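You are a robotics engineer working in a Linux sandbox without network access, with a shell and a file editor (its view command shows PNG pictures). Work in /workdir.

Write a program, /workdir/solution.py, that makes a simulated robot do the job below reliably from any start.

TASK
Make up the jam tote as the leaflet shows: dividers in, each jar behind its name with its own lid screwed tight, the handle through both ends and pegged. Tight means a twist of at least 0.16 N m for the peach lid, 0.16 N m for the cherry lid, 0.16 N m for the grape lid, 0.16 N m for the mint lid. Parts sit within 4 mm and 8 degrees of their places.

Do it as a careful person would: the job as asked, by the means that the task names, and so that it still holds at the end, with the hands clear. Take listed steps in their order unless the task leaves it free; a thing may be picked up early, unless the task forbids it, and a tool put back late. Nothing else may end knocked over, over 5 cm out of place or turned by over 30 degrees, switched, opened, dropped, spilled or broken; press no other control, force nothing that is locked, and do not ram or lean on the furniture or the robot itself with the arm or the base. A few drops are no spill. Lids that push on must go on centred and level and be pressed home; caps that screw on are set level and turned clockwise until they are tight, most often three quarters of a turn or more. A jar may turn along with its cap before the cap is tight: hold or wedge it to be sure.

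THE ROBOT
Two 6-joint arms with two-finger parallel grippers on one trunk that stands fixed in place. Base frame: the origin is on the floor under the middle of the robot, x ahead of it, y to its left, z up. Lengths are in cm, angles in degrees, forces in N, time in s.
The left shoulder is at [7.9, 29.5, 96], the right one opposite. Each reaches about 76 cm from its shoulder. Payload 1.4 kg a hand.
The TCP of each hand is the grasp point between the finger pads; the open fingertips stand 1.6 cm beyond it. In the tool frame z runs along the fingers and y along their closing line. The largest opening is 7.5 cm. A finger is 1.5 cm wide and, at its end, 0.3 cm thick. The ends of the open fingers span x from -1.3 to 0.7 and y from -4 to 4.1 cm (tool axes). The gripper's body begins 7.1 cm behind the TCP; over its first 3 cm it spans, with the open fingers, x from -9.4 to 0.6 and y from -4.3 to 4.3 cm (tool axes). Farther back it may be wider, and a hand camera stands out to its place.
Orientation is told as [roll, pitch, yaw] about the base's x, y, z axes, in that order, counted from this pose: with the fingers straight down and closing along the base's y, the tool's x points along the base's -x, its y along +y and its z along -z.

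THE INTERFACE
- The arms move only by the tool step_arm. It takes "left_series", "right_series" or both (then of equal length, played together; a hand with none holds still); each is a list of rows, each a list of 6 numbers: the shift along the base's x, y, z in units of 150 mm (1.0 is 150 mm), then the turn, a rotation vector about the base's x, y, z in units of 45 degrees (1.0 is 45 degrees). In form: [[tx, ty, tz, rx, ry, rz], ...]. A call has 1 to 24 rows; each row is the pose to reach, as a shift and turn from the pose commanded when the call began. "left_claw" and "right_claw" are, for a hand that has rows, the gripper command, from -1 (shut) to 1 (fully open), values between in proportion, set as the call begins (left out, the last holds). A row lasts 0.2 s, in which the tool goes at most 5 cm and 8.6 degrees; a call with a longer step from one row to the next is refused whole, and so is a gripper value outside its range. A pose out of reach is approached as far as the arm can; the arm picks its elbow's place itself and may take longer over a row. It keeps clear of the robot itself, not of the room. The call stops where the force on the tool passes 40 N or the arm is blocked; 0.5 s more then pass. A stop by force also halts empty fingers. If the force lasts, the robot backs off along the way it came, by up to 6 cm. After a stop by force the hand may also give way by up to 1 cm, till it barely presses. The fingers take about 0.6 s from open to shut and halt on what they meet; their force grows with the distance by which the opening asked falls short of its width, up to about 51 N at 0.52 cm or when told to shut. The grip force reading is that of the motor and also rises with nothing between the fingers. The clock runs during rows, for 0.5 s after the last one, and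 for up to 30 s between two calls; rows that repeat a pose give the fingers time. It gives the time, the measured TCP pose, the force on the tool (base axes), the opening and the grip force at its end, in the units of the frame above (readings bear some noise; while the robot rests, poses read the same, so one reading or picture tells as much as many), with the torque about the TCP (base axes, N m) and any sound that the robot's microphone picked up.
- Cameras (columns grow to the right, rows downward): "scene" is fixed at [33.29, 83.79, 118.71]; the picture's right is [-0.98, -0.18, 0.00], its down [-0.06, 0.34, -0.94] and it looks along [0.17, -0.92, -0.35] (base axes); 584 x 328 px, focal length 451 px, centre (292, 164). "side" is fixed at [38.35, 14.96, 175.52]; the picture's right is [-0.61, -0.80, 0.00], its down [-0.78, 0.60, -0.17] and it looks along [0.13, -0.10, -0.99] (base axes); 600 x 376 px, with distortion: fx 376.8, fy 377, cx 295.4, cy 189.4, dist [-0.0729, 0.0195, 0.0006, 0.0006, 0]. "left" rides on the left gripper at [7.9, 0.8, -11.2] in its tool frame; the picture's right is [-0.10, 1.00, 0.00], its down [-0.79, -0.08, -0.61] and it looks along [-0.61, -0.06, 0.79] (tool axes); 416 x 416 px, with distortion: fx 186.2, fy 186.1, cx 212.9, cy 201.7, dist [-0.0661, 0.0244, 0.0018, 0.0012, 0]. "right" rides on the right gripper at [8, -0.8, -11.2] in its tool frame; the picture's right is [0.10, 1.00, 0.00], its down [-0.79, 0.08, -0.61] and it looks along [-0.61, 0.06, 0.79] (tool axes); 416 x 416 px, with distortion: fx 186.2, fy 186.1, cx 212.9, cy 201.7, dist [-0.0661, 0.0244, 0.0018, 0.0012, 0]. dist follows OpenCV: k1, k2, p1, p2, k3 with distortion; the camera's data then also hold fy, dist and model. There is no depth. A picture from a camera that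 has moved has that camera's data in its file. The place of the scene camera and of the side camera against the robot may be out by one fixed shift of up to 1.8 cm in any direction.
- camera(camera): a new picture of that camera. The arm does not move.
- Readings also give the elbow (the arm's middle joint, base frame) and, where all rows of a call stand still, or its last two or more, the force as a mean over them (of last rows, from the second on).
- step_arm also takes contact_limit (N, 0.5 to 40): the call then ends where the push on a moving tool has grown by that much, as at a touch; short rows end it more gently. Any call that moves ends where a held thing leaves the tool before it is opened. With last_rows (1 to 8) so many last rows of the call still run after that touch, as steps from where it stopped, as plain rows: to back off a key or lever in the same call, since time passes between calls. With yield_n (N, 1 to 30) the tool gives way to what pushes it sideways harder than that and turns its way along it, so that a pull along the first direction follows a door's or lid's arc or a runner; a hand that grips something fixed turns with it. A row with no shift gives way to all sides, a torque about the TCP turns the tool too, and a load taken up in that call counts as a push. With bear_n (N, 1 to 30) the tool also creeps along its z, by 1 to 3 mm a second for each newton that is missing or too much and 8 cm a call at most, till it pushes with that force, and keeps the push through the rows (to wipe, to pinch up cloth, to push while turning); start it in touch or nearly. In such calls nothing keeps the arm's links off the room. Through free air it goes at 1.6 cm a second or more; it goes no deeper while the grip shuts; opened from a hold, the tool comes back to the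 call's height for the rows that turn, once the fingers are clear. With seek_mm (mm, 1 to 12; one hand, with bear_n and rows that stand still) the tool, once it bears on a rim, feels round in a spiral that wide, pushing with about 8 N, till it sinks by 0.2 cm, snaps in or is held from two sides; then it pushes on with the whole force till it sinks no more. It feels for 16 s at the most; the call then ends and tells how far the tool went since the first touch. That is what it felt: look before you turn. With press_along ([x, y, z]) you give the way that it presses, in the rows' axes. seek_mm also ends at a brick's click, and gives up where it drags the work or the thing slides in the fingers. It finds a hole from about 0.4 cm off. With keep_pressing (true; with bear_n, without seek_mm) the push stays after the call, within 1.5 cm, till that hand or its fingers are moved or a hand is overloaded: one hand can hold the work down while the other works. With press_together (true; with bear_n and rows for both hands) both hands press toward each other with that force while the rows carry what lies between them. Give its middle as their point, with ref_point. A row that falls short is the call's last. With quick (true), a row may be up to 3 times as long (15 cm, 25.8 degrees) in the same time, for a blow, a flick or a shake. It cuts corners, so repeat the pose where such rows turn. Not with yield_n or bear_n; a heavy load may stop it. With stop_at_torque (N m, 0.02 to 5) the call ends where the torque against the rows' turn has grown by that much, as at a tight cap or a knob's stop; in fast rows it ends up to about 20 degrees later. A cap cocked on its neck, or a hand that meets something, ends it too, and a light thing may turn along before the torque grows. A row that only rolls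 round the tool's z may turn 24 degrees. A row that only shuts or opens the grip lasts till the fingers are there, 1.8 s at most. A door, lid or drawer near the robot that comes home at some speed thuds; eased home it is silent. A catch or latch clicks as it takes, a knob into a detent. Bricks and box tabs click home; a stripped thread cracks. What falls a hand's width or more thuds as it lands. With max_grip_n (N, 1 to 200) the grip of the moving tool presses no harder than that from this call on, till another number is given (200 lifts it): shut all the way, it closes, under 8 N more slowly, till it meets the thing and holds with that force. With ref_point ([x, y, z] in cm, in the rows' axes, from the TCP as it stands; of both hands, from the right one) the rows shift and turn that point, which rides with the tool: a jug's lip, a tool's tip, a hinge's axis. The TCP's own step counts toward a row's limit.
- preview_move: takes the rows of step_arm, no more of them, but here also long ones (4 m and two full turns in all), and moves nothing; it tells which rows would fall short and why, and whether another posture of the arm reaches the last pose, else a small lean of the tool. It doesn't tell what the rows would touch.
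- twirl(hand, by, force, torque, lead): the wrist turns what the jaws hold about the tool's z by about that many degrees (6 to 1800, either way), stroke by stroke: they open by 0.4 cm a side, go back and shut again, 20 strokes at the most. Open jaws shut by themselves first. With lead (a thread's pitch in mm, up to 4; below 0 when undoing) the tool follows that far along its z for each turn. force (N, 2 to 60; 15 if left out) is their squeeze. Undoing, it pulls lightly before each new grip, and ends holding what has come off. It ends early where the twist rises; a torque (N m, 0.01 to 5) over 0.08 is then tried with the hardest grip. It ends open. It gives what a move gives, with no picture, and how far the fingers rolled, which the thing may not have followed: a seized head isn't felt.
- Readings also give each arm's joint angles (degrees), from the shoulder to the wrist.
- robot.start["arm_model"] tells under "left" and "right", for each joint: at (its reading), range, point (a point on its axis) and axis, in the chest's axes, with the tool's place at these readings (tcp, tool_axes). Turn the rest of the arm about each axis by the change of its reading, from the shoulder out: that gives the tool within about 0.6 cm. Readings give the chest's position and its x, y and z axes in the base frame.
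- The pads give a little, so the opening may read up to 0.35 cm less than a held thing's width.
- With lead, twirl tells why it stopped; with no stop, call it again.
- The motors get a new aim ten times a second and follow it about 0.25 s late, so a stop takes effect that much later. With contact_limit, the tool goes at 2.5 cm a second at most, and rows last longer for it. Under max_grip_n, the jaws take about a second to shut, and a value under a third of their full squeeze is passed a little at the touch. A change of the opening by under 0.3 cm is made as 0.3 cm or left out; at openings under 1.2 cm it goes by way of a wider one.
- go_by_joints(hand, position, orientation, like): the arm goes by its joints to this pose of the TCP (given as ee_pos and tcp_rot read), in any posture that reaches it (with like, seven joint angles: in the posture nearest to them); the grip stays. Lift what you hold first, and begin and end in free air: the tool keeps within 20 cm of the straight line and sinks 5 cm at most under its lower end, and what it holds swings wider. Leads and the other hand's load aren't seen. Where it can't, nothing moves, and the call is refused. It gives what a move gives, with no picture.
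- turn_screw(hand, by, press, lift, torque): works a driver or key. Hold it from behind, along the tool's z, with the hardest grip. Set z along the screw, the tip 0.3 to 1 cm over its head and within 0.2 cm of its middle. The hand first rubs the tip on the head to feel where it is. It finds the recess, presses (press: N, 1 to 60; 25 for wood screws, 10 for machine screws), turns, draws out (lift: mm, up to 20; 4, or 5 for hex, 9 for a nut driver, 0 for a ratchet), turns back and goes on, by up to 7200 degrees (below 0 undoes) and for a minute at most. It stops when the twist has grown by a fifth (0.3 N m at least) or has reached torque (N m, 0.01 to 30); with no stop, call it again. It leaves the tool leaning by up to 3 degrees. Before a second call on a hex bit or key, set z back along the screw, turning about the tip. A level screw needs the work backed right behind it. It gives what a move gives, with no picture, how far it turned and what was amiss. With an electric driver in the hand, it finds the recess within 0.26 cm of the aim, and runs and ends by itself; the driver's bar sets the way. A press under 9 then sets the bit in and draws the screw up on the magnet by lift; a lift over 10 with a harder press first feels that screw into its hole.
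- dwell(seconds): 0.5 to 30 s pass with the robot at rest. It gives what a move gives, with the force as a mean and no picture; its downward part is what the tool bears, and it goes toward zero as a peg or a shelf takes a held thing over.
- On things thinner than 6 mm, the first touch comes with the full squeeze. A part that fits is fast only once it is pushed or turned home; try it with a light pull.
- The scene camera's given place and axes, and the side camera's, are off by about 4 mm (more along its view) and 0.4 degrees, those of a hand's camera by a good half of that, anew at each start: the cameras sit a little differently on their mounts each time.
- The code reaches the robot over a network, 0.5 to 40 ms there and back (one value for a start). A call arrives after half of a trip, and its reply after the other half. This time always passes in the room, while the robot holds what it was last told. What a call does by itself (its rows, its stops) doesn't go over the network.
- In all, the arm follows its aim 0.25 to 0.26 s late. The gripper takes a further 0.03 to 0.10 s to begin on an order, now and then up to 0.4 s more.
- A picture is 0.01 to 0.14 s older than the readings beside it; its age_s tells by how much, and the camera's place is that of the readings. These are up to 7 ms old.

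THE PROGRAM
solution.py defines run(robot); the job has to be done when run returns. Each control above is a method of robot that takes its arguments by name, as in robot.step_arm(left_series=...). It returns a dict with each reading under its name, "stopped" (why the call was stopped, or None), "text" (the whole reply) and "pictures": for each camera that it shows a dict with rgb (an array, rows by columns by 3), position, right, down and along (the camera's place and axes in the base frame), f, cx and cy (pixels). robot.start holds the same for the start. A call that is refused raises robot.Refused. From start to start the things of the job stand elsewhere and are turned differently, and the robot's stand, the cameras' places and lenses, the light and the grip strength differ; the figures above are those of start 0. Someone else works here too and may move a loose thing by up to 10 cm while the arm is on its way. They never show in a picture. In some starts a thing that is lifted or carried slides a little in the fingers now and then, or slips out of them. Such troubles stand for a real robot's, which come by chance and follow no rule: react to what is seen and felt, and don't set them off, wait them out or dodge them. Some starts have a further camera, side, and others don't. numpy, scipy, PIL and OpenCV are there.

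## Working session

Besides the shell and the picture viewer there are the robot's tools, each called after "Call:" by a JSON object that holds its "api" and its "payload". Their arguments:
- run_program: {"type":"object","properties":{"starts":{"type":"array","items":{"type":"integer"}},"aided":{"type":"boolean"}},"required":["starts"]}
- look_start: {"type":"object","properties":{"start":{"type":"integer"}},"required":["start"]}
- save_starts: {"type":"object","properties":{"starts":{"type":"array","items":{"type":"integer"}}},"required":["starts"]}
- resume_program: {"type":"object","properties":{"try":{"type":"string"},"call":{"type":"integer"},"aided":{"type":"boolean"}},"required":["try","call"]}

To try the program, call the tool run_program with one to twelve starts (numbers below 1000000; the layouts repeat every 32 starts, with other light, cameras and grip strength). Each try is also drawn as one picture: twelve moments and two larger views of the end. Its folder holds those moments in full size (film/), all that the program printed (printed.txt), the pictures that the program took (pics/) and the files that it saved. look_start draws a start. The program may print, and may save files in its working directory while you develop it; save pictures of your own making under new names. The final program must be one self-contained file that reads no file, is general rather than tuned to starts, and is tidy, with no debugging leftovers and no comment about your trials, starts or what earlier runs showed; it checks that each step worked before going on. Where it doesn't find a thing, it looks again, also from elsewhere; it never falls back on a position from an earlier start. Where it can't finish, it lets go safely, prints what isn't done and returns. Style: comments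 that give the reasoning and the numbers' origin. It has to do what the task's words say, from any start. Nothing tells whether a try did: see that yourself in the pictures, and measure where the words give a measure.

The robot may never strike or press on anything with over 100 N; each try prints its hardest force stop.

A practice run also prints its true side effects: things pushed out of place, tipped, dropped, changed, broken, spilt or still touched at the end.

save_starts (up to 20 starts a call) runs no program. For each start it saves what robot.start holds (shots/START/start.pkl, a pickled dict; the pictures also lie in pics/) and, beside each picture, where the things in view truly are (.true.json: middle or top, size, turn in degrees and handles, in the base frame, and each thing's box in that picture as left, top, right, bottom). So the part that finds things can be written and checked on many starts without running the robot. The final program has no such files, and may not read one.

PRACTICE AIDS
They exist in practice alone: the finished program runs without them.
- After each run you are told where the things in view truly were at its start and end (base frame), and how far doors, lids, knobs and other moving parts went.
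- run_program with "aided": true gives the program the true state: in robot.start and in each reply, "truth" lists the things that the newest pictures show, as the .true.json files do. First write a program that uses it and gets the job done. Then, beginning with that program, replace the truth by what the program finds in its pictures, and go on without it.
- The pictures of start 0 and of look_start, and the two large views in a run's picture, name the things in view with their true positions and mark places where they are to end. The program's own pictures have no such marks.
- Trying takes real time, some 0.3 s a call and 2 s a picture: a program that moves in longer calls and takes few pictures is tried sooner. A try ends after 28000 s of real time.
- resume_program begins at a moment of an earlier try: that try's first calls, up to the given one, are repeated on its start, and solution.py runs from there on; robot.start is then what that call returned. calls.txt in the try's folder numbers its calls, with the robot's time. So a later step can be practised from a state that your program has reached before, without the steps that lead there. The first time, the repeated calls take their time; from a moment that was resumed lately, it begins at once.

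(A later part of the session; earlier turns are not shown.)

```bash
cd /workdir; cat src/40_vision.py; for s in 0; do echo == $s; grep -v "^\[[0-9]*\] look True" runs/032_start$s/dev.txt | cut -c1-220 | head -90; done
```

```text
# ---------------------------------------------------------------- seeing
# The joint readings are degrees off, so each picture is matched against the edges of the model.
# That gives the true pose of the hand and of the things in view, relative to each other.


GAMMA = 2.2  # pictures are blurred in linear light, so edges are located there


class Picture:
    def __init__(self, data):
        self.rgb = np.ascontiguousarray(data["rgb"][..., :3], np.float32)
        self.focal = np.array([data["f"], data.get("fy", data["f"])], float)
        self.centre = np.array([data["cx"], data["cy"]], float) - 0.5  # whole numbers at pixel centres
        self.dist = np.array(data.get("dist", np.zeros(5)), float)
        self.size = np.array(self.rgb.shape[1::-1])
        self.told = pose(data["position"], square(np.array([data["right"], data["down"], data["along"]]).T))

    def project(self, points):
        """Pixels of points in the camera's frame; far outside the picture for points out of view."""
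        seen = points[..., 2] > 0.5
        xy = points[..., :2] / np.where(seen, points[..., 2], 1)[..., None]
        x, y = xy[..., 0], xy[..., 1]
        r2 = x * x + y * y
        k1, k2, p1, p2, k3 = self.dist
        gain = 1 + r2 * (k1 + r2 * (k2 + r2 * k3))
        bent = np.stack([x * gain + 2 * p1 * x * y + p2 * (r2 + 2 * x * x),
                         y * gain + p1 * (r2 + 2 * y * y) + 2 * p2 * x * y], -1)
        return np.where((seen & (r2 < 3))[..., None], bent * self.focal + self.centre, -1e4)

    def rays(self, pixels):
        K = np.array([[self.focal[0], 0, self.centre[0]], [0, self.focal[1], self.centre[1]], [0, 0, 1]])
        xy = cv2.undistortPoints(np.asarray(pixels, float).reshape(-1, 1, 2), K, self.dist)[:, 0]
        return unit(np.c_[xy, np.ones(len(xy))])

    def inside(self, pixels, border=3):
        return ((pixels > border) & (pixels < self.size - 1 - border)).all(-1)

    def colours(self, pixels):
        """Interpolated colours at a two-dimensional array of pixels."""
        return cv2.remap(self.rgb, pixels.astype(np.float32), None, cv2.INTER_LINEAR,
                         borderMode=cv2.BORDER_REPLICATE)


def chroma(rgb):
    logs = np.log(rgb + 12)  # the offset keeps grain in dark places from reading as colour
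    return logs[..., [0, 2]] - logs[..., 1:2]


def likeness(seen, wanted):
    """0 to 1: how well a chroma fits a material's, which glare may pale and shade may deepen."""
    size = (wanted * wanted).sum(-1) + 1e-6
    scale = np.clip((seen * wanted).sum(-1) / size, 0.4, 1.6)
    miss = ((seen - scale[..., None] * wanted) ** 2).sum(-1)
    return np.exp(-0.5 * miss / (0.085 + 0.17 * scale * np.sqrt(size)) ** 2)


def cast(scene, camera, rays):
    """First hits of rays (camera frame) among (shape, pose) pairs: distance, material, normal, owner."""
    far, owner = np.full(len(rays), np.inf), np.full(len(rays), -1)
    material, normal = np.full(len(rays), UNKNOWN), np.zeros((len(rays), 3))
    for i, (shape, T) in enumerate(scene):
        local = inv(T) @ camera
        f, m, n = shape.cast(local[:3, 3], rays @ local[:3, :3].T)
        k = f < far
        far[k], material[k], normal[k], owner[k] = f[k], m[k], n[k] @ T[:3, :3].T, i
    return far, material, normal, owner


class Edges:
    """Samples of the model's edges that a camera should see, with the materials on both sides."""

    def __init__(self, picture, camera, scene, wanted, spacing, clean):
        parts = []
        for i in wanted:
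            shape, T = scene[i]
            local = inv(camera) @ T
            points, tangents = shape.edges(inv(local)[:3, 3])
            seen = apply(local, points)
            pixels = picture.project(seen)
            k = np.flatnonzero(picture.inside(pixels))
            step = picture.project(seen[k] + EDGE_STEP * tangents[k] @ local[:3, :3].T) - pixels[k]
            length = np.minimum(np.linalg.norm(step, axis=1), spacing)
            keep = (np.diff(np.r_[0, np.cumsum(length) // spacing]) > 0) & (length > 0.1)
            k, along = k[keep], unit(step[keep])
            parts.append((np.full(len(k), i), k, points[k], seen[k], pixels[k], along))
        self.owner, self.index, self.local, seen, self.pixels, along = map(np.concatenate, zip(*parts))
        self.across = along[:, ::-1] * [-1, 1]
        self.sides = np.zeros((len(seen), 2), int)
        if not len(seen):
            return
        # An edge counts if nothing hides it, the surfaces on its two sides differ, and each of
        # them is at least `clean` pixels wide, so that blur does not merge it with the next edge.
        offsets = np.array([-clean, -0.35, 0.35, clean])
        probes = self.pixels[None] + offsets[:, None, None] * self.across[None]
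        far, material, normal, owner = (a.reshape(4, len(seen), *a.shape[1:])
                                        for a in cast(scene, camera, picture.rays(probes)))
        depth = np.linalg.norm(seen, axis=1)
        slack = 0.25 + 0.012 * depth
        bend = lambda a, b: np.linalg.norm(normal[a] - normal[b], axis=1)
        far = np.minimum(far, 1e3)
        visible = far[1:3].min(0) > depth - slack
        own = ((owner[1:3] == self.owner) & (far[1:3] < depth + 2 * slack)).any(0)
        differ = (material[1] != material[2]) | (bend(1, 2) > 0.5) | (np.abs(far[1] - far[2]) > 4 * slack)
        wide = ((material[0] == material[1]) & (material[3] == material[2])
                & (bend(0, 1) < 0.8) & (bend(2, 3) < 0.8))
        self.sides = material[1:3].T
        self.keep(visible & own & differ & wide)

    def keep(self, mask):
        for name in ("owner", "index", "local", "pixels", "across", "sides"):
            setattr(self, name, getattr(self, name)[mask])

    def scan(self, picture, reach):
        """Looks across each edge. Gives the offsets (px), the contrast there and a 0 to 1 score
        for how much the picture at each offset looks like that edge."""
        t = np.arange(-2 * reach - 4, 2 * reach + 5) / 2
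        line = self.pixels[:, None] + t[None, :, None] * self.across[:, None]
        along = self.across[:, None, ::-1] * [1, -1]
        profile = sum(picture.colours(line + s * along) for s in (-1.2, 0, 1.2)) / 3
        contrast = np.linalg.norm(profile[:, 6:-2] - profile[:, 2:-6], axis=2)
        score = contrast ** 2 / (contrast ** 2 + (12 + 0.12 * profile[:, 4:-4].mean(2)) ** 2)
        light = profile ** GAMMA
        contrast = np.linalg.norm(light[:, 6:-2] - light[:, 2:-6], axis=2)
        tint = chroma(profile)
        for side, seen in zip(self.sides.T, (tint[:, :-8], tint[:, 8:])):
            like = likeness(seen, CHROMA[side][:, None])
            like[side == UNKNOWN] = 0.7
            score *= 0.2 + 0.8 * like
        return t[4:-4], contrast, score * picture.inside(line[:, 4:-4], 1)


class Free:
    """An unknown pose: a correction about `point`, with prior twists `spread` (6 x n, one sigma)."""

    def __init__(self, point, spread):
        self.point, self.spread = np.array(point, float), np.array(spread, float)
        self.z = np.zeros(self.spread.shape[1])
        self.cov = self.spread @ self.spread.T

    def motion(self):
        x = self.spread @ self.z
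        return shifted(about(self.point, exp_rot(x[3:])), x[:3])

    def sigma(self, point, directions):
        """The uncertainty that is left at a point, along the worst of the given directions."""
        J = np.array([np.r_[d, np.cross(point - self.point, d)] for d in directions])
        return float(np.sqrt(np.linalg.eigvalsh(J @ self.cov @ J.T).max()))


class Placed:
    """A shape or a picture at a guessed pose, moved by a chain of unknowns (the outermost first)."""

    def __init__(self, what, guess, chain=(), name=None, measure=True):
        self.what, self.guess, self.chain, self.name, self.measure = what, guess, tuple(chain), name, measure

    @property
    def T(self):
        T = self.guess
        for free in reversed(self.chain):
            T = free.motion() @ T
        return T


class Match:
    """Fits unknown poses so that the model's edges fall on those in the pictures.
    views is a list of (placed picture, list of placed shapes)."""

    def __init__(self, views):
        self.views = views
        self.free = list({id(f): f for camera, scene in views for p in [camera] + scene for f in p.chain}.values())
        ends = np.cumsum([len(f.z) for f in self.free])
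        self.slot = {id(f): slice(end - len(f.z), end) for f, end in zip(self.free, ends)}
        self.rng = np.random.default_rng(0)

    @property
    def z(self):
        return np.concatenate([f.z for f in self.free])

    @z.setter
    def z(self, value):
        for f in self.free:
            f.z = value[self.slot[id(f)]].copy()

    def predict(self, spacing, clean):
        self.edges = [Edges(camera.what, camera.T, [(p.what, p.T) for p in scene],
                            [i for i, p in enumerate(scene) if p.measure], spacing, clean)
                      for camera, scene in self.views]

    def linearise(self):
        """Moves the samples to the present poses; gives their shift across the edge per unknown."""
        rows = []
        for (camera, scene), edges in zip(self.views, self.edges):
            world = np.zeros((len(edges.owner), 3))
            for i in np.unique(edges.owner):
                world[edges.owner == i] = apply(scene[i].T, edges.local[edges.owner == i])
            eye = camera.T
            seen = apply(inv(eye), world)
            edges.pixels = camera.what.project(seen)
            slope = np.stack([((camera.what.project(seen + 0.01 * e) - edges.pixels) * edges.across).sum(1)
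                              for e in np.eye(3)], 1) / 0.01 @ eye[:3, :3].T
            slope[~camera.what.inside(edges.pixels, -30)] = 0
            J = np.zeros((len(world), len(self.z)))
            for f in self.free:
                sign = np.array([f in p.chain for p in scene], float)[edges.owner] - (f in camera.chain)
                lever = world - apply(f.motion(), f.point)
                J[:, self.slot[id(f)]] = sign[:, None] * np.c_[slope, np.cross(lever, slope)] @ f.spread
            rows.append(J)
        return np.vstack(rows)

    def scan(self, reach):
        scans = [e.scan(camera.what, reach) for (camera, _), e in zip(self.views, self.edges) if len(e.owner)]
        return scans[0][0], np.vstack([s[1] for s in scans]), np.vstack([s[2] for s in scans])

    def search(self, only=None, scale=1.0):
        """Coarse step: tries thousands of poses from the prior against the scanned edges and
        narrows down on the best. With `only`, just those unknowns are varied."""
        self.predict(5, 1.0)
        J = self.linearise()
        vary = np.zeros(J.shape[1], bool)
        for f in only or self.free:
            vary[self.slot[id(f)]] = True
        moves = np.abs(J[:, vary]).sum(1) > 0
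        if moves.sum() < 6:
            return
        J = J[moves][:, vary]
        spread = scale * np.percentile(np.linalg.norm(J, axis=1), 75)
        reach = int(np.clip(3 * spread, 6, 45))
        score = self.scan(reach)[2][moves].astype(np.float32)
        rows, start = np.arange(len(J)) * score.shape[1], self.z[vary]
        tries = self.rng.normal(size=(2500, vary.sum())) * scale
        tries[0] = 0
        for blur in np.geomspace(max(0.3 * spread, 1.2), 1.0, 6):
            wide = cv2.dilate(score, np.ones((1, 2 * int(blur) + 1), np.uint8))
            wide = cv2.GaussianBlur(wide, (0, 1), 1.5 * blur, borderType=cv2.BORDER_CONSTANT).ravel()
            at = np.clip(np.rint(2 * (tries @ J.T + reach)), 0, score.shape[1] - 1).astype(int)
            merit = wide[at + rows].sum(1) - 0.25 * ((start + tries) ** 2).sum(1)
            best = tries[np.argsort(-merit)[:40]]
            jitter = self.rng.normal(size=(1200, 40)) @ (best - best.mean(0)) / np.sqrt(40)
            tries = np.vstack([best, best[self.rng.integers(0, 40, 1200)] + 0.5 * jitter])
        z = self.z
        z[vary] += best[0]
        self.z = z

    def refine(self, widths=(3.0, 2.0, 1.2, 0.8, 0.8)):
        """Fine step: Gauss-Newton on the sub-pixel offsets of the nearest fitting edges."""
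        for i, width in enumerate(widths):
            if i in (0, 2):
                self.predict(3, 1.8)
            J = self.linearise()
            self.offset = self.weight = self.hit = np.zeros(len(J))
            if len(J) < 3:
                return self
            t, contrast, score = self.scan(int(2.5 * width) + 2)
            left, mid, right = contrast[:, :-2], contrast[:, 1:-1], contrast[:, 2:]
            peaks = (mid >= left) & (mid > right)
            pick = (peaks * score[:, 1:-1] * np.exp(-0.5 * (t[1:-1] / (1.3 * width)) ** 2)).argmax(1)
            at = np.arange(len(J)), pick
            curve = np.minimum(left[at] - 2 * mid[at] + right[at], -1e-6)
            self.offset = t[1:-1][pick] + np.clip(0.25 * (left[at] - right[at]) / curve, -0.25, 0.25)
            quality = score[:, 1:-1][at] * peaks[at]
            z, step = self.z, np.zeros(J.shape[1])
            for _ in range(4):
                # Samples count as 0.7 px each, thrice their scatter, since neighbours err alike.
                self.weight = quality / (1 + ((self.offset - J @ step) / (0.6 * width)) ** 2) ** 2 / 0.7 ** 2
                H = (J.T * self.weight) @ J + np.eye(len(z))
                step = np.linalg.solve(H, J.T @ (self.weight * self.offset) - z)
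            self.z = z + step
            self.offset = self.offset - J @ step
            self.hit = np.minimum(quality / 0.3, 1) * np.exp(-0.5 * (self.offset / 0.7) ** 2)
        cov = np.linalg.inv(H)
        for f in self.free:
            f.cov = f.spread @ cov[self.slot[id(f)], self.slot[id(f)]] @ f.spread.T
        self.cov = cov
        return self

    def support(self, name=None, view=None):
        """The share of a thing's expected edge samples that were found, and their number."""
        chosen = np.concatenate([np.array([(name is None or p.name == name) and view in (None, k)
                                           for p in scene], bool)[edges.owner]
                                 for k, ((_, scene), edges) in enumerate(zip(self.views, self.edges))])
        return (float(self.hit[chosen].mean()) if chosen.any() else 0.0), int(chosen.sum())
== 0
[12] survey calls 12 9.3s 
[14] travel calls 1 0.0s right at [  9.49 -17.2    4.58] course 90 tilt 51 q [ 14. -37.  70.   6. -27. -75.] err [-0.04  0.05 -0.28]
[21] settle calls 4 0.1s (True, array([-0.11,  0.01, -0.05,  0.02,  0.16, -0.23]))
[23] pick calls 11 1.3s right handle gap 1.73
[24] travel calls 1 0.9s right at [ -0.55 -40.08  13.44] course 90 tilt 51 q [ -16.  -64.   95.   28.  -46. -104.] err [ 0.43 -0.05  0.39]
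[25] travel calls 1 0.0s left at [ 0.8  -6.04 18.45] course 13 tilt 45 q [-35. -42.  41.  54. -25. -40.] err [ 0.09  0.02 -0.15]
[27] bar -1.0 near 1.59 far 1.59 y 26.93 [-0.49  0.    1.53  0.06  1.79 -0.33] 1.73 [0.1 0.1 1.6]
[28] settle calls 0 0.0s (True, array([-0.07,  0.01, -0.04,  0.07,  0.19,  0.07]))
[30] bar -1.0 near 0.27 far 0.47 y 25.62 [ 0.11 -0.   -0.09 -0.45 -0.18 -0.29] 1.73 [ 0.7 -0.9  0.8]
[34] settle calls 4 0.1s (True, array([-0.03, -0.05, -0.08,  0.09,  0.72,  0.06]))
[36] bar -1.0 near 0.18 far 0.35 y 25.58 [ 0.03 -0.   -0.06 -0.36 -0.67 -0.25] 1.73 [ 1.3 -1.1 -1.1]
[38] travel calls 1 0.0s left at [ 1.55 14.07 18.43] course 8 tilt 43 q [-12. -60.  72.  36.  -8. -15.] err [-0.04 -0.02  0.18]
[40] bar -1.0 near 0.19 far 0.42 y 23.24 [ 0.06 -0.   -0.03 -0.6  -0.36 -0.15] 1.73 [ 1.8  0.3 -1.1]
[43] bar -1.0 near 0.09 far 0.18 y 12.83 [ 0.08 -0.    0.   -0.2  -0.45 -0.18] 1.73 [-1.5 -1.5 -0.3]
[46] bar -1.0 near 0.12 far 0.36 y 4.10 [ 0.17 -0.   -0.1  -0.4  -0.87 -0.52] 1.73 [-2.9 -1.1  0.4]
[49] bar -1.0 near 0.09 far 0.20 y 4.12 [ 0.03 -0.   -0.1  -0.12  0.1  -0.48] 1.73 [-2.7 -0.7  0.3]
[52] bar -1.0 near 0.12 far 0.43 y 1.66 [ 0.16 -0.   -0.2  -0.58  0.09 -0.58] 1.73 [-2.  -1.  -0.4]
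[56] bar -1.0 near 0.08 far 0.36 y 0.08 [ 0.15  0.   -0.16 -0.49 -0.09 -0.56] 1.73 [-2.3 -0.1 -0.3]
[60] verify handle [ 0.02 -0.1  -0.12] 0.2794179629867623 (0.9223502782670445, 265)
[60] STATE put-the-handle-through-both-ends
[61] travel calls 1 0.1s right at [-11.38  -3.83   6.88] course 0 tilt 75 q [ 54. -48. 108. -38.  50.  25.] err [0.09 0.05 0.15]
[66] settle calls 2 0.0s (True, array([ 0.02, -0.09, -0.02,  0.03,  0.12, -0.  ]))
[68] pick calls 8 1.3s right peg gap 1.12
[69] travel calls 1 0.0s left at [-26.11  25.5   26.2 ] course -8 tilt 15 q [   4. -100.   92.   84.    5.   15.] err [-0.01 -0.03 -0.02]
[71] travel calls 2 0.2s right at [-1.56  8.78 16.94] course 65 tilt 75 q [ 37. -43.  70. -14. -28.  -4.] err [ 0.11  0.03 -0.02]
[72] PRINT Trouble (peg the handle's left end): the tote was moved
[74] travel TROUBLE a straight move is out of reach
[74] recover TROUBLE a straight move is out of reach
[74] PRINT Trouble (peg the handle's left end): a straight move is out of reach
[74] recover TROUBLE a straight move is out of reach
[74] PRINT Trouble (peg the handle's left end): a straight move is out of reach
[74] recover TROUBLE a straight move is out of reach
[74] PRINT Trouble (peg the handle's left end): a straight move is out of reach
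[74] recover TROUBLE a straight move is out of reach
[74] PRINT Trouble (peg the handle's left end): a straight move is out of reach
[74] recover TROUBLE a straight move is out of reach
[74] PRINT Trouble (peg the handle's left end): a straight move is out of reach
[74] travel TROUBLE a straight move is out of reach
[74] PRINT Trouble (clearing the left hand): a straight move is out of reach
[76] travel calls 2 0.2s right at [-13.71  14.14   9.24] course 31 tilt 77 q [ 62. -39.  85. -33.  28.  12.] err [ 0.27 -0.06  0.22]
[79] press_home calls 1 0.0s (np.True_, array([-0.04,  0.01, -0.02,  0.17,  0.07, -0.07]))
[81] put_down calls 7 1.0s 
[83] travel calls 2 0.1s right at [-23.87 -38.46  26.2 ] course 12 tilt 15 q [ -8. -98.  89.  81.  -7. -16.] err [ 0.01 -0.16 -0.03]
[83] PRINT Not done: peg the handle's left end; peg the handle's right end
[83] STATE end
```

```bash
cd /workdir; sed -n 1,200p runs/032_start0/dev.txt | grep -n "^\[\(6[0-9]\|7[0-4]\)\]" | cut -c1-260; grep "^\[\(6[0-9]\|7[0-4]\)\]" runs/032_start0/moves.txt | cut -c1-330; cat runs/032_start0/calls.txt | sed -n 66,76p | cut -c1-200; ls runs/032_start0 | head -60
```

```text
34:[60] look True 0.7s r 0.83/664 [-0.   -0.02 -0.07] l 0.85/788 [0.   0.   0.01] | tote 0.80/495 [ 0.01 -0.03 -0.01 -0.05  0.06 -0.03] | handle 0.92/265 [ 0.04 -0.03 -0.03 -0.19  0.3  -0.51]
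35:[60] verify handle [ 0.02 -0.1  -0.12] 0.2794179629867623 (0.9223502782670445, 265)
36:[60] STATE put-the-handle-through-both-ends
37:[61] travel calls 1 0.1s right at [-11.38  -3.83   6.88] course 0 tilt 75 q [ 54. -48. 108. -38.  50.  25.] err [0.09 0.05 0.15]
38:[62] look True 0.4s r 0.74/1211 [-0.01  0.08 -0.03] | peg 0.79/20 [-0.05  0.02  0.   -0.    0.    0.  ]
39:[64] look True 0.4s r 0.61/723 [-0.   -0.02 -0.04] | peg 0.93/16 [ 0.02  0.02  0.   -0.    0.    0.  ]
40:[66] settle calls 2 0.0s (True, array([ 0.02, -0.09, -0.02,  0.03,  0.12, -0.  ]))
41:[68] pick calls 8 1.3s right peg gap 1.12
42:[69] travel calls 1 0.0s left at [-26.11  25.5   26.2 ] course -8 tilt 15 q [   4. -100.   92.   84.    5.   15.] err [-0.01 -0.03 -0.02]
43:[71] travel calls 2 0.2s right at [-1.56  8.78 16.94] course 65 tilt 75 q [ 37. -43.  70. -14. -28.  -4.] err [ 0.11  0.03 -0.02]
44:[72] look True 0.6s r 0.71/467 [ 0.1 -0.   0.1] | tote 0.78/144 [-1.54 -0.7   0.02  0.2  -0.03 -2.4 ] | handle 0.93/153 [-1.56 -0.74  0.02  0.2   0.02 -2.39] | peg 0.64/32 [ 0.22  0.07  0.03 -1.38 -0.36 -0.09]
45:[72] PRINT Trouble (peg the handle's left end): the tote was moved
46:[74] travel TROUBLE a straight move is out of reach
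47:[74] recover TROUBLE a straight move is out of reach
48:[74] PRINT Trouble (peg the handle's left end): a straight move is out of reach
49:[74] recover TROUBLE a straight move is out of reach
50:[74] PRINT Trouble (peg the handle's left end): a straight move is out of reach
51:[74] recover TROUBLE a straight move is out of reach
52:[74] PRINT Trouble (peg the handle's left end): a straight move is out of reach
53:[74] recover TROUBLE a straight move is out of reach
54:[74] PRINT Trouble (peg the handle's left end): a straight move is out of reach
55:[74] recover TROUBLE a straight move is out of reach
56:[74] PRINT Trouble (peg the handle's left end): a straight move is out of reach
57:[74] travel TROUBLE a straight move is out of reach
58:[74] PRINT Trouble (clearing the left hand): a straight move is out of reach
[61] r q [ 54.5 -48.4 108.3 -37.7  49.8  25.1] asked [ 33.55  18.19   6.49 -39.94  74.51  94.79] first [ 2.41 -0.31  1.02 -1.75  5.23  6.6 ] miss [ 0.03  0.12  0.29 -0.28 -0.13 -0.11] j - xyz miss [-0.1  -0.07 -0.16] F [-0.9 -2.1  1.1]
[63] r q [ 54.6 -41.9 107.1 -42.7  50.2  25.6] asked [ 0.12  6.74 -1.21 -5.7   0.47  0.02] first [ 0.03  1.39 -0.17 -1.25  0.1   0.  ] miss [ 0.02 -0.18  0.09  0.69 -0.02  0.42] j - xyz miss [-0.1  -0.07 -0.08] F [-1.3 -1.7  1.2]
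[65] r q [ 54.7 -42.8 109.4 -44.8  50.4  26.8] asked [ 0.   -0.85  2.02 -2.31  0.    0.88] first [ 0.   -0.85  2.02 -2.31  0.    0.88] miss [ 0.07 -0.12  0.22  0.2   0.23  0.37] j 011101 xyz miss [-0.1  -0.11 -0.03] F [ 1.4  1.1 -1.4]
[66] r q [ 54.7 -41.3 106.8 -43.6  50.3  25.1] asked [-0.07  1.52 -2.42  0.9  -0.23 -1.87] first [-0.04  0.84 -1.33  0.49 -0.13 -1.03] miss [ 0.1   0.01 -0.19  0.29  0.13  0.17] j 011101 xyz miss [-0.02  0.09  0.01] F [-0.7 -1.2  1.5]
[68] r q [ 57.  -45.7 110.5 -39.   51.5  28.8] asked [ 3.77 -6.28  4.91  3.82  3.36  2.99] first [ 0.77 -1.3   1.12  0.64  0.69  0.57] miss [-1.65  1.71 -0.8   0.64 -2.58  1.07] j - xyz miss [ 0.69 -0.34 -1.35] F [13.3  3.1 -9.8]
[69] l q [   4.1 -100.3   92.    83.8    5.2   14.6] asked [ 15.74 -39.    18.74  48.32  13.16  29.79] first [ 1.03 -2.57  1.23  3.18  0.87  1.96] miss [-0.04 -0.22  0.12 -0.19 -0.02  0.17] j - xyz miss [0.02 0.   0.04] F [1.9 0.4 1. ]
[70] r q [ 56.6 -53.2 111.6 -32.7  51.1  28.5] asked [-0.1  -7.26  0.71  6.45 -0.09 -0.09] first [-0.02 -1.55  0.24  1.29 -0.02 -0.02] miss [-0.32 -0.04  0.13 -0.23 -0.52 -0.4 ] j - xyz miss [ 0.13 -0.1  -0.03] F [ 0.1  1.8 -1.8]
[71] r q [ 36.6 -43.5  69.8 -14.2 -28.3  -4.2] asked [-20.18  10.05 -42.2   18.53 -79.7  -32.51] first [-2.3   0.05 -3.04  1.8  -7.23 -2.97] miss [ 0.14 -0.31  0.45 -0.03  0.35 -0.25] j - xyz miss [-0.12 -0.03 -0.  ] F [-2.4 -1.6  0.1]
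[73] l q [  3.5 -93.6  72.4  97.1   5.3  13.9] asked [ -0.32   6.78 -20.01  13.23  -0.08  -0.31] first [-0.05  0.76 -2.53  1.76 -0.01 -0.04] miss [-0.51  0.04  0.17  0.04  0.07 -0.46] j - xyz miss [-0.04 -0.28 -0.09] F [-1.7  0.3 -1.8]
66 102.9 s step_arm
67 105.1 s step_arm
68 107.1 s step_arm
69 111.2 s step_arm
70 113.2 s step_arm
71 117.6 s step_arm
72 117.6 s camera
73 120.6 s step_arm
74 122.1 s step_arm
75 124.5 s step_arm
76 128.3 s step_arm
calls.txt
dev.txt
film
film.png
look0007.jpg
look0008.jpg
look0010.jpg
look0012.jpg
look0015.jpg
look0017.jpg
look0027.jpg
look0030.jpg
look0036.jpg
look0040.jpg
look0043.jpg
look0046.jpg
look0049.jpg
look0052.jpg
look0056.jpg
look0060.jpg
look0062.jpg
look0064.jpg
look0072.jpg
look0077.jpg
moves.txt
pics
printed.txt
solution.py
state_0060_put-the-handle-through-both-ends.pkl
state_0083_end.pkl
```

```bash
cd /workdir; for s in 5 14 4; do echo == $s; grep -v "^\[[0-9]*\] look True\|a straight move" runs/032_start$s/dev.txt | cut -c1-200 | head -64; done
```

```text
== 5
[12] survey calls 12 8.2s 
[15] travel calls 2 0.1s right at [  9.52 -16.7    6.06] course -90 tilt 33 q [  7. -35.  58.  35.   8.  96.] err [ 0.14 -0.13  0.01]
[20] settle calls 2 0.0s (True, array([-0.  ,  0.  ,  0.05, -0.29,  0.01,  0.23]))
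[22] pick calls 10 1.1s right handle gap 1.71
[23] travel calls 1 0.7s right at [ -0.59 -39.81  13.32] course -91 tilt 33 q [-23. -57.  79.  35.  -8.  71.] err [0.19 0.15 0.34]
[25] travel calls 2 0.1s left at [-3.66 -2.75 12.32] course 73 tilt 25 q [ -32.  -37.   44.   57.    7. -106.] err [-0.23  0.08 -0.17]
[27] bar -1.0 near 1.50 far 1.64 y 27.38 [ 0.14 -0.    1.58 -0.68 -0.22 -1.57] 1.71 [-1.8  1.9  0. ]
[28] settle calls 0 0.0s (True, array([-0.1 , -0.01, -0.05,  0.16,  0.02,  0.12]))
[30] bar -1.0 near 0.11 far 0.22 y 25.61 [ 0.06 -0.    0.03 -0.27 -0.01 -0.18] 1.71 [ 0.4 -0.2  1.8]
[32] travel calls 1 0.1s left at [-4.07 18.35 12.48] course 80 tilt 18 q [-11. -55.  73.  55.   7. -94.] err [ 0.17 -0.15  0.2 ]
[34] bar -1.0 near 0.24 far 0.39 y 23.15 [ 0.15  0.   -0.07 -0.4  -0.04 -0.15] 1.71 [ 2.5 -1.2 -1.2]
[37] bar -1.0 near 0.17 far 0.19 y 12.89 [ 0.17 -0.    0.   -0.23 -0.34  0.  ] 1.71 [ 3.2 -0.4 -0.8]
[40] bar -1.0 near 0.07 far 0.29 y 4.03 [ 0.11  0.   -0.06 -0.58 -0.68 -0.34] 1.71 [-3.1 -0.4 -0.5]
[43] bar -1.0 near 0.10 far 0.04 y 4.03 [ 0.08 -0.   -0.   -0.07 -0.41  0.15] 1.71 [-3.3  0.1 -0.1]
[46] bar -1.0 near 0.04 far 0.23 y 1.69 [ 0.11  0.   -0.06 -0.3  -0.27 -0.42] 1.71 [-2.2 -1.  -0.4]
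[50] bar -1.0 near 0.10 far 0.17 y -0.01 [ 0.11  0.   -0.06 -0.26 -0.46 -0.07] 1.71 [-2.4 -0.6 -0.9]
[54] verify handle [ 0.04  0.02 -0.1 ] 0.4332836188822584 (0.9681320988256926, 263)
[54] STATE put-the-handle-through-both-ends
[57] travel calls 2 0.0s right at [-26.  -28.   26.2] course 10 tilt 15 q [  -5. -100.   93.   83.   -5.  -15.] err [ 0.08 -0.01  0.04]
[59] travel calls 2 0.0s left at [-12.29   1.64   7.05] course -70 tilt 46 q [-34. -55.  92.  12.  26.  24.] err [-0.03 -0.   -0.01]
[61] travel calls 1 0.1s left at [-26.   36.   26.2] course -10 tilt 15 q [   5. -101.   92.   84.    4.   12.] err [-0.03  0.08  0.02]
[63] travel calls 2 0.1s right at [-8.76 -3.01  9.29] course 70 tilt 32 q [ 27. -58.  85.  35. -15. -41.] err [0.15 0.14 0.16]
[65] travel calls 1 0.0s right at [-9.56 -9.17  7.49] course 66 tilt 33 q [ 17. -60.  91.  34. -24. -44.] err [-0.16  0.07  0.03]
[66] pick TROUBLE the peg was moved
[66] PRINT Trouble (peg the handle's left end): the peg was moved
[68] travel calls 1 0.0s right at [-4.89  0.08  9.76] course 61 tilt 38 q [ 26. -51.  73.  34. -20. -30.] err [0.17 0.05 0.16]
[69] recover calls 3 0.9s 
[70] travel calls 1 0.0s right at [-26.  -28.   26.2] course 10 tilt 15 q [  -5. -100.   92.   83.   -4.  -14.] err [-0.01 -0.   -0.06]
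[70] PRINT Not done: peg the handle's left end; peg the handle's right end
[70] STATE end
== 14
[12] survey calls 12 8.5s 
[14] travel calls 1 0.0s right at [  9.52 -17.2    4.58] course 90 tilt 51 q [  9. -34.  66.  15. -29. -82.] err [-0.01  0.05 -0.03]
[19] settle calls 2 0.1s (True, array([ 0.04,  0.02,  0.04, -0.22, -0.16, -0.2 ]))
[21] pick calls 9 1.3s right handle gap 1.71
[22] STOPPED stopped in row 7 (right hand): the held thing left the tool; the commanded pose is now the measured one
[22] travel TROUBLE the move with the handle went wrong: stopped in row 7 (right hand): the held thing left the tool; the commanded pose is now the measured one
[23] travel calls 1 0.0s left at [-25.2  32.   26.2] course -10 tilt 15 q [  6. -98.  92.  83.   4.  15.] err [0.08 0.08 0.63]
[25] travel TROUBLE the move with the handle went wrong: it slipped out
[25] PRINT Trouble (put the handle through both ends): the move with the handle went wrong: it slipped out
[30] travel calls 2 0.2s right at [-0.38 -3.65 12.56] course 40 tilt 52 q [ 23. -48.  71.  20. -22.  -1.] err [-0.   -0.09  0.03]
[31] recover calls 6 1.1s 
[32] travel calls 1 0.2s right at [ -1.49 -23.46   8.49] course 5 tilt 37 q [  5. -55.  85.  25.  -8.   7.] err [-0.11  0.26 -0.1 ]
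[33] PRINT Trouble (put the handle through both ends): the handle is out of reach
[34] travel calls 1 0.5s right at [ 3.66 -6.22 11.28] course 31 tilt 38 q [ 25. -37.  46.  44.   1.  -8.] err [0.3  0.2  0.17]
[35] recover calls 2 1.3s 
[35] PRINT Trouble (put the handle through both ends): the handle is out of reach
[36] travel calls 1 0.0s right at [ 0.33 -3.94  9.86] course 33 tilt 35 q [ 25. -36.  47.  47. -13.  -2.] err [ 0.14 -0.07  0.23]
[37] recover calls 2 0.9s 
[37] PRINT Trouble (put the handle through both ends): the handle is out of reach
[38] recover calls 1 1.0s 
[38] PRINT Trouble (put the handle through both ends): the handle is out of reach
[39] recover calls 1 0.9s 
[39] PRINT Trouble (put the handle through both ends): the handle is out of reach
[40] travel calls 1 0.0s left at [-25.2  32.   26.2] course -10 tilt 15 q [  6. -99.  91.  83.   4.  15.] err [0.04 0.16 0.35]
[41] travel calls 1 0.1s right at [-25.2 -32.   26.2] course 10 tilt 15 q [ -2. -97.  90.  84.  -3. -12.] err [-0.03 -0.03 -0.08]
[41] PRINT Not done: put the handle through both ends; peg the handle's left end; peg the handle's right end
[41] STATE end
== 4
[12] survey calls 12 9.5s 
[15] travel calls 2 0.1s right at [  9.49 -16.69   6.06] course -90 tilt 33 q [  6. -36.  60.  33.   7.  93.] err [-0.05  0.17 -0.16]
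[20] settle calls 2 0.0s (True, array([ 0.06,  0.02,  0.04, -0.02, -0.07, -0.18]))
[22] pick calls 10 1.1s right handle gap 1.70
[23] travel calls 1 0.7s right at [ -0.68 -39.74  13.5 ] course -90 tilt 33 q [-23. -58.  81.  34.  -9.  68.] err [0.21 0.03 0.37]
[24] travel calls 1 0.0s left at [-0.21 -4.26 15.86] course 9 tilt 45 q [-41. -36.  37.  46. -21. -48.] err [ 0.09  0.18 -0.09]
[26] bar -1.0 near 1.46 far 1.38 y 27.27 [ 0.09  0.    1.56 -0.45  0.77 -0.76] 1.7 [-3.5  1.6 -0.6]
[35] settle calls 8 0.1s (True, array([-0.05,  0.01,  0.  , -0.21,  0.41,  0.1 ]))
[37] bar -1.0 near 0.16 far 0.17 y 25.55 [-0.03 -0.   -0.16  0.01 -0.64 -0.18] 1.7 [ 3.1 -2.  -0.9]
[40] travel calls 1 0.0s left at [ 1.67 14.09 18.52] course 8 tilt 43 q [-25. -54.  61.  42. -20. -27.] err [ 0.08 -0.09  0.25]
[42] PRINT Trouble (put the handle through both ends): the tote was moved
[44] travel calls 1 0.1s left at [-1.74  1.7  12.53] course -0 tilt 45 q [-36. -48.  67.  27. -14. -35.] err [ 0.09 -0.15  0.17]
[45] recover calls 3 1.0s 
[47] travel calls 2 0.3s right at [ -0.84 -37.48  13.51] course -90 tilt 33 q [-21. -60.  83.  33.  -8.  70.] err [-0.13  0.07 -0.13]
[48] travel calls 1 0.0s left at [-1.22 -5.57 16.39] course 6 tilt 45 q [-42. -37.  37.  46. -20. -47.] err [-0.   -0.03  0.01]
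[50] bar -1.0 near 2.02 far 1.91 y 27.16 [ 0.18  0.    2.1  -0.29 -0.3   0.06] 1.7 [ 0.1 -0.1 -1.1]
[53] settle calls 2 0.1s (True, array([-0.09,  0.09,  0.02, -0.16, -0.36,  0.04]))
[55] bar -1.0 near 0.17 far 0.16 y 25.67 [ 0.08 -0.   -0.15  0.07  0.36 -0.06] 1.7 [ 2.3 -1.4 -0.1]
[57] travel calls 1 0.1s left at [-1.23 20.75 12.74] course 50 tilt 23 q [-12. -53.  67.  52.  -4. -62.] err [ 0.07 -0.07  0.15]
[59] bar -1.0 near 0.30 far 0.46 y 22.96 [ 0.02 -0.   -0.2  -0.42  0.21 -0.15] 1.7 [ 2.3 -1.4 -0.6]
[62] bar -1.0 near 0.13 far 0.26 y 12.64 [ 0.04 -0.   -0.11 -0.3  -0.55 -0.19] 1.7 [-2.   0.1  0.1]
[65] bar -1.0 near 0.10 far 0.42 y 4.07 [ 0.08 -0.   -0.18 -0.75 -0.61 -0.42] 1.7 [-1.6 -0.6  0.2]
[68] bar -1.0 near 0.09 far 0.16 y 4.08 [ 0.02 -0.   -0.11 -0.18 -0.04  0.01] 1.7 [-2.2 -0.1  0.3]
[71] bar -1.0 near 0.03 far 0.41 y 1.76 [ 0.06 -0.   -0.17 -0.92 -0.49 -0.49] 1.7 [-1.8 -0.8 -1.2]
[74] bar -1.0 near 0.11 far 0.18 y 0.06 [ 0.08 -0.   -0.12 -0.1  -0.49 -0.21] 1.7 [-2.4 -1.5 -0.9]
[78] verify handle [-0.   -0.06 -0.16] 0.21986278339602866 (0.952919562657415, 339)
[78] STATE put-the-handle-through-both-ends
[79] travel calls 1 0.2s right at [-11.65  -1.76   6.68] course -10 tilt 75 q [ 48. -51. 116. -38.  54.  20.] err [0.19 0.13 0.15]
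[86] settle calls 4 0.1s (True, array([-0.05, -0.15, -0.07,  0.29,  0.44,  0.45]))
[88] pick calls 10 2.3s right peg gap 1.14
[89] travel calls 1 0.0s left at [-25.2  35.2  26.2] course -10 tilt 15 q [   2. -100.   91.   82.    2.   13.] err [-0.05  0.11 -0.09]
[90] travel calls 1 0.1s right at [-0.21 13.33 20.97] course 64 tilt 75 q [ 30. -48.  70.  -6. -33. -12.] err [0.02 0.02 0.01]
[93] travel calls 2 0.1s left at [-1.12 23.21 19.03] course 11 tilt 33 q [-13. -61.  67.  50.  -6. -23.] err [ 0.05 -0.06  0.11]
[100] settle calls 4 0.1s (True, array([ 0.06, -0.  ,  0.18,  0.27, -0.07,  0.71]))
[101] dipped [-0.24  0.07  0.07 -0.39  0.91 -0.7 ] 0.75
[101] set_in calls 8 0.9s 
[102] press_home calls 1 0.0s (np.True_, array([-0.08, -0.04, -0.  , -0.21,  0.07,  0.04]))
[106] verify peg [-0.01 -0.   -0.02] 0.04706574654753643 (0.8261681981429325, 19)
[106] STATE peg-the-handles-left-end
[107] travel TROUBLE no free way for the left arm
[108] travel calls 1 0.1s right at [-25.2 -28.8  26.2] course 10 tilt 15 q [ -7. -99.  91.  83.  -7. -19.] err [ 0.17 -0.03 -0.09]
[109] travel calls 1 0.1s left at [-11.31  -7.99   6.9 ] course -10 tilt 73 q [-60. -39.  87. -24. -48. -16.] err [0.11 0.12 0.05]
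[112] settle calls 0 0.0s (True, array([-0.01,  0.  , -0.08, -0.22, -0.06, -0.04]))
[114] pick calls 8 6.1s left peg gap 1.14
[115] travel calls 1 0.0s left at [-0.54 -9.09 18.62] course -66 tilt 75 q [-35. -43.  65.  -7.  29.   9.] err [-0.03 -0.18 -0.07]
[118] travel calls 2 0.1s right at [  1.62 -16.71  17.01] course 2 tilt 41 q [  9. -60.  74.  34.  -1.   7.] err [ 0.09 -0.1   0.16]
[127] settle calls 6 0.1s (True, array([-0.02, -0.02,  0.23, -0.19, -0.13, -0.9 ]))
[128] dipped [-0.15  0.07  0.18  0.48  0.72  0.86] 0.75
[128] set_in calls 10 0.9s 
[129] press_home calls 1 0.0s (np.True_, array([-0.19,  0.  , -0.23,  0.25,  0.34, -0.04]))
[133] verify peg [-0.   -0.    0.07] 0.45769863093135166 (0.7035394930071736, 28)
[133] STATE peg-the-handles-right-end
[134] travel calls 1 0.0s left at [-25.2  35.2  26.2] course -10 tilt 15 q [   2. -101.   92.   82.    2.   13.] err [ 0.14  0.03 -0.12]
[135] travel calls 1 0.0s right at [-25.2 -28.8  26.2] course 10 tilt 15 q [ -8. -99.  91.  83.  -7. -19.] err [0.05 0.05 0.  ]
[135] PRINT The tote is made up.
[135] STATE end
```

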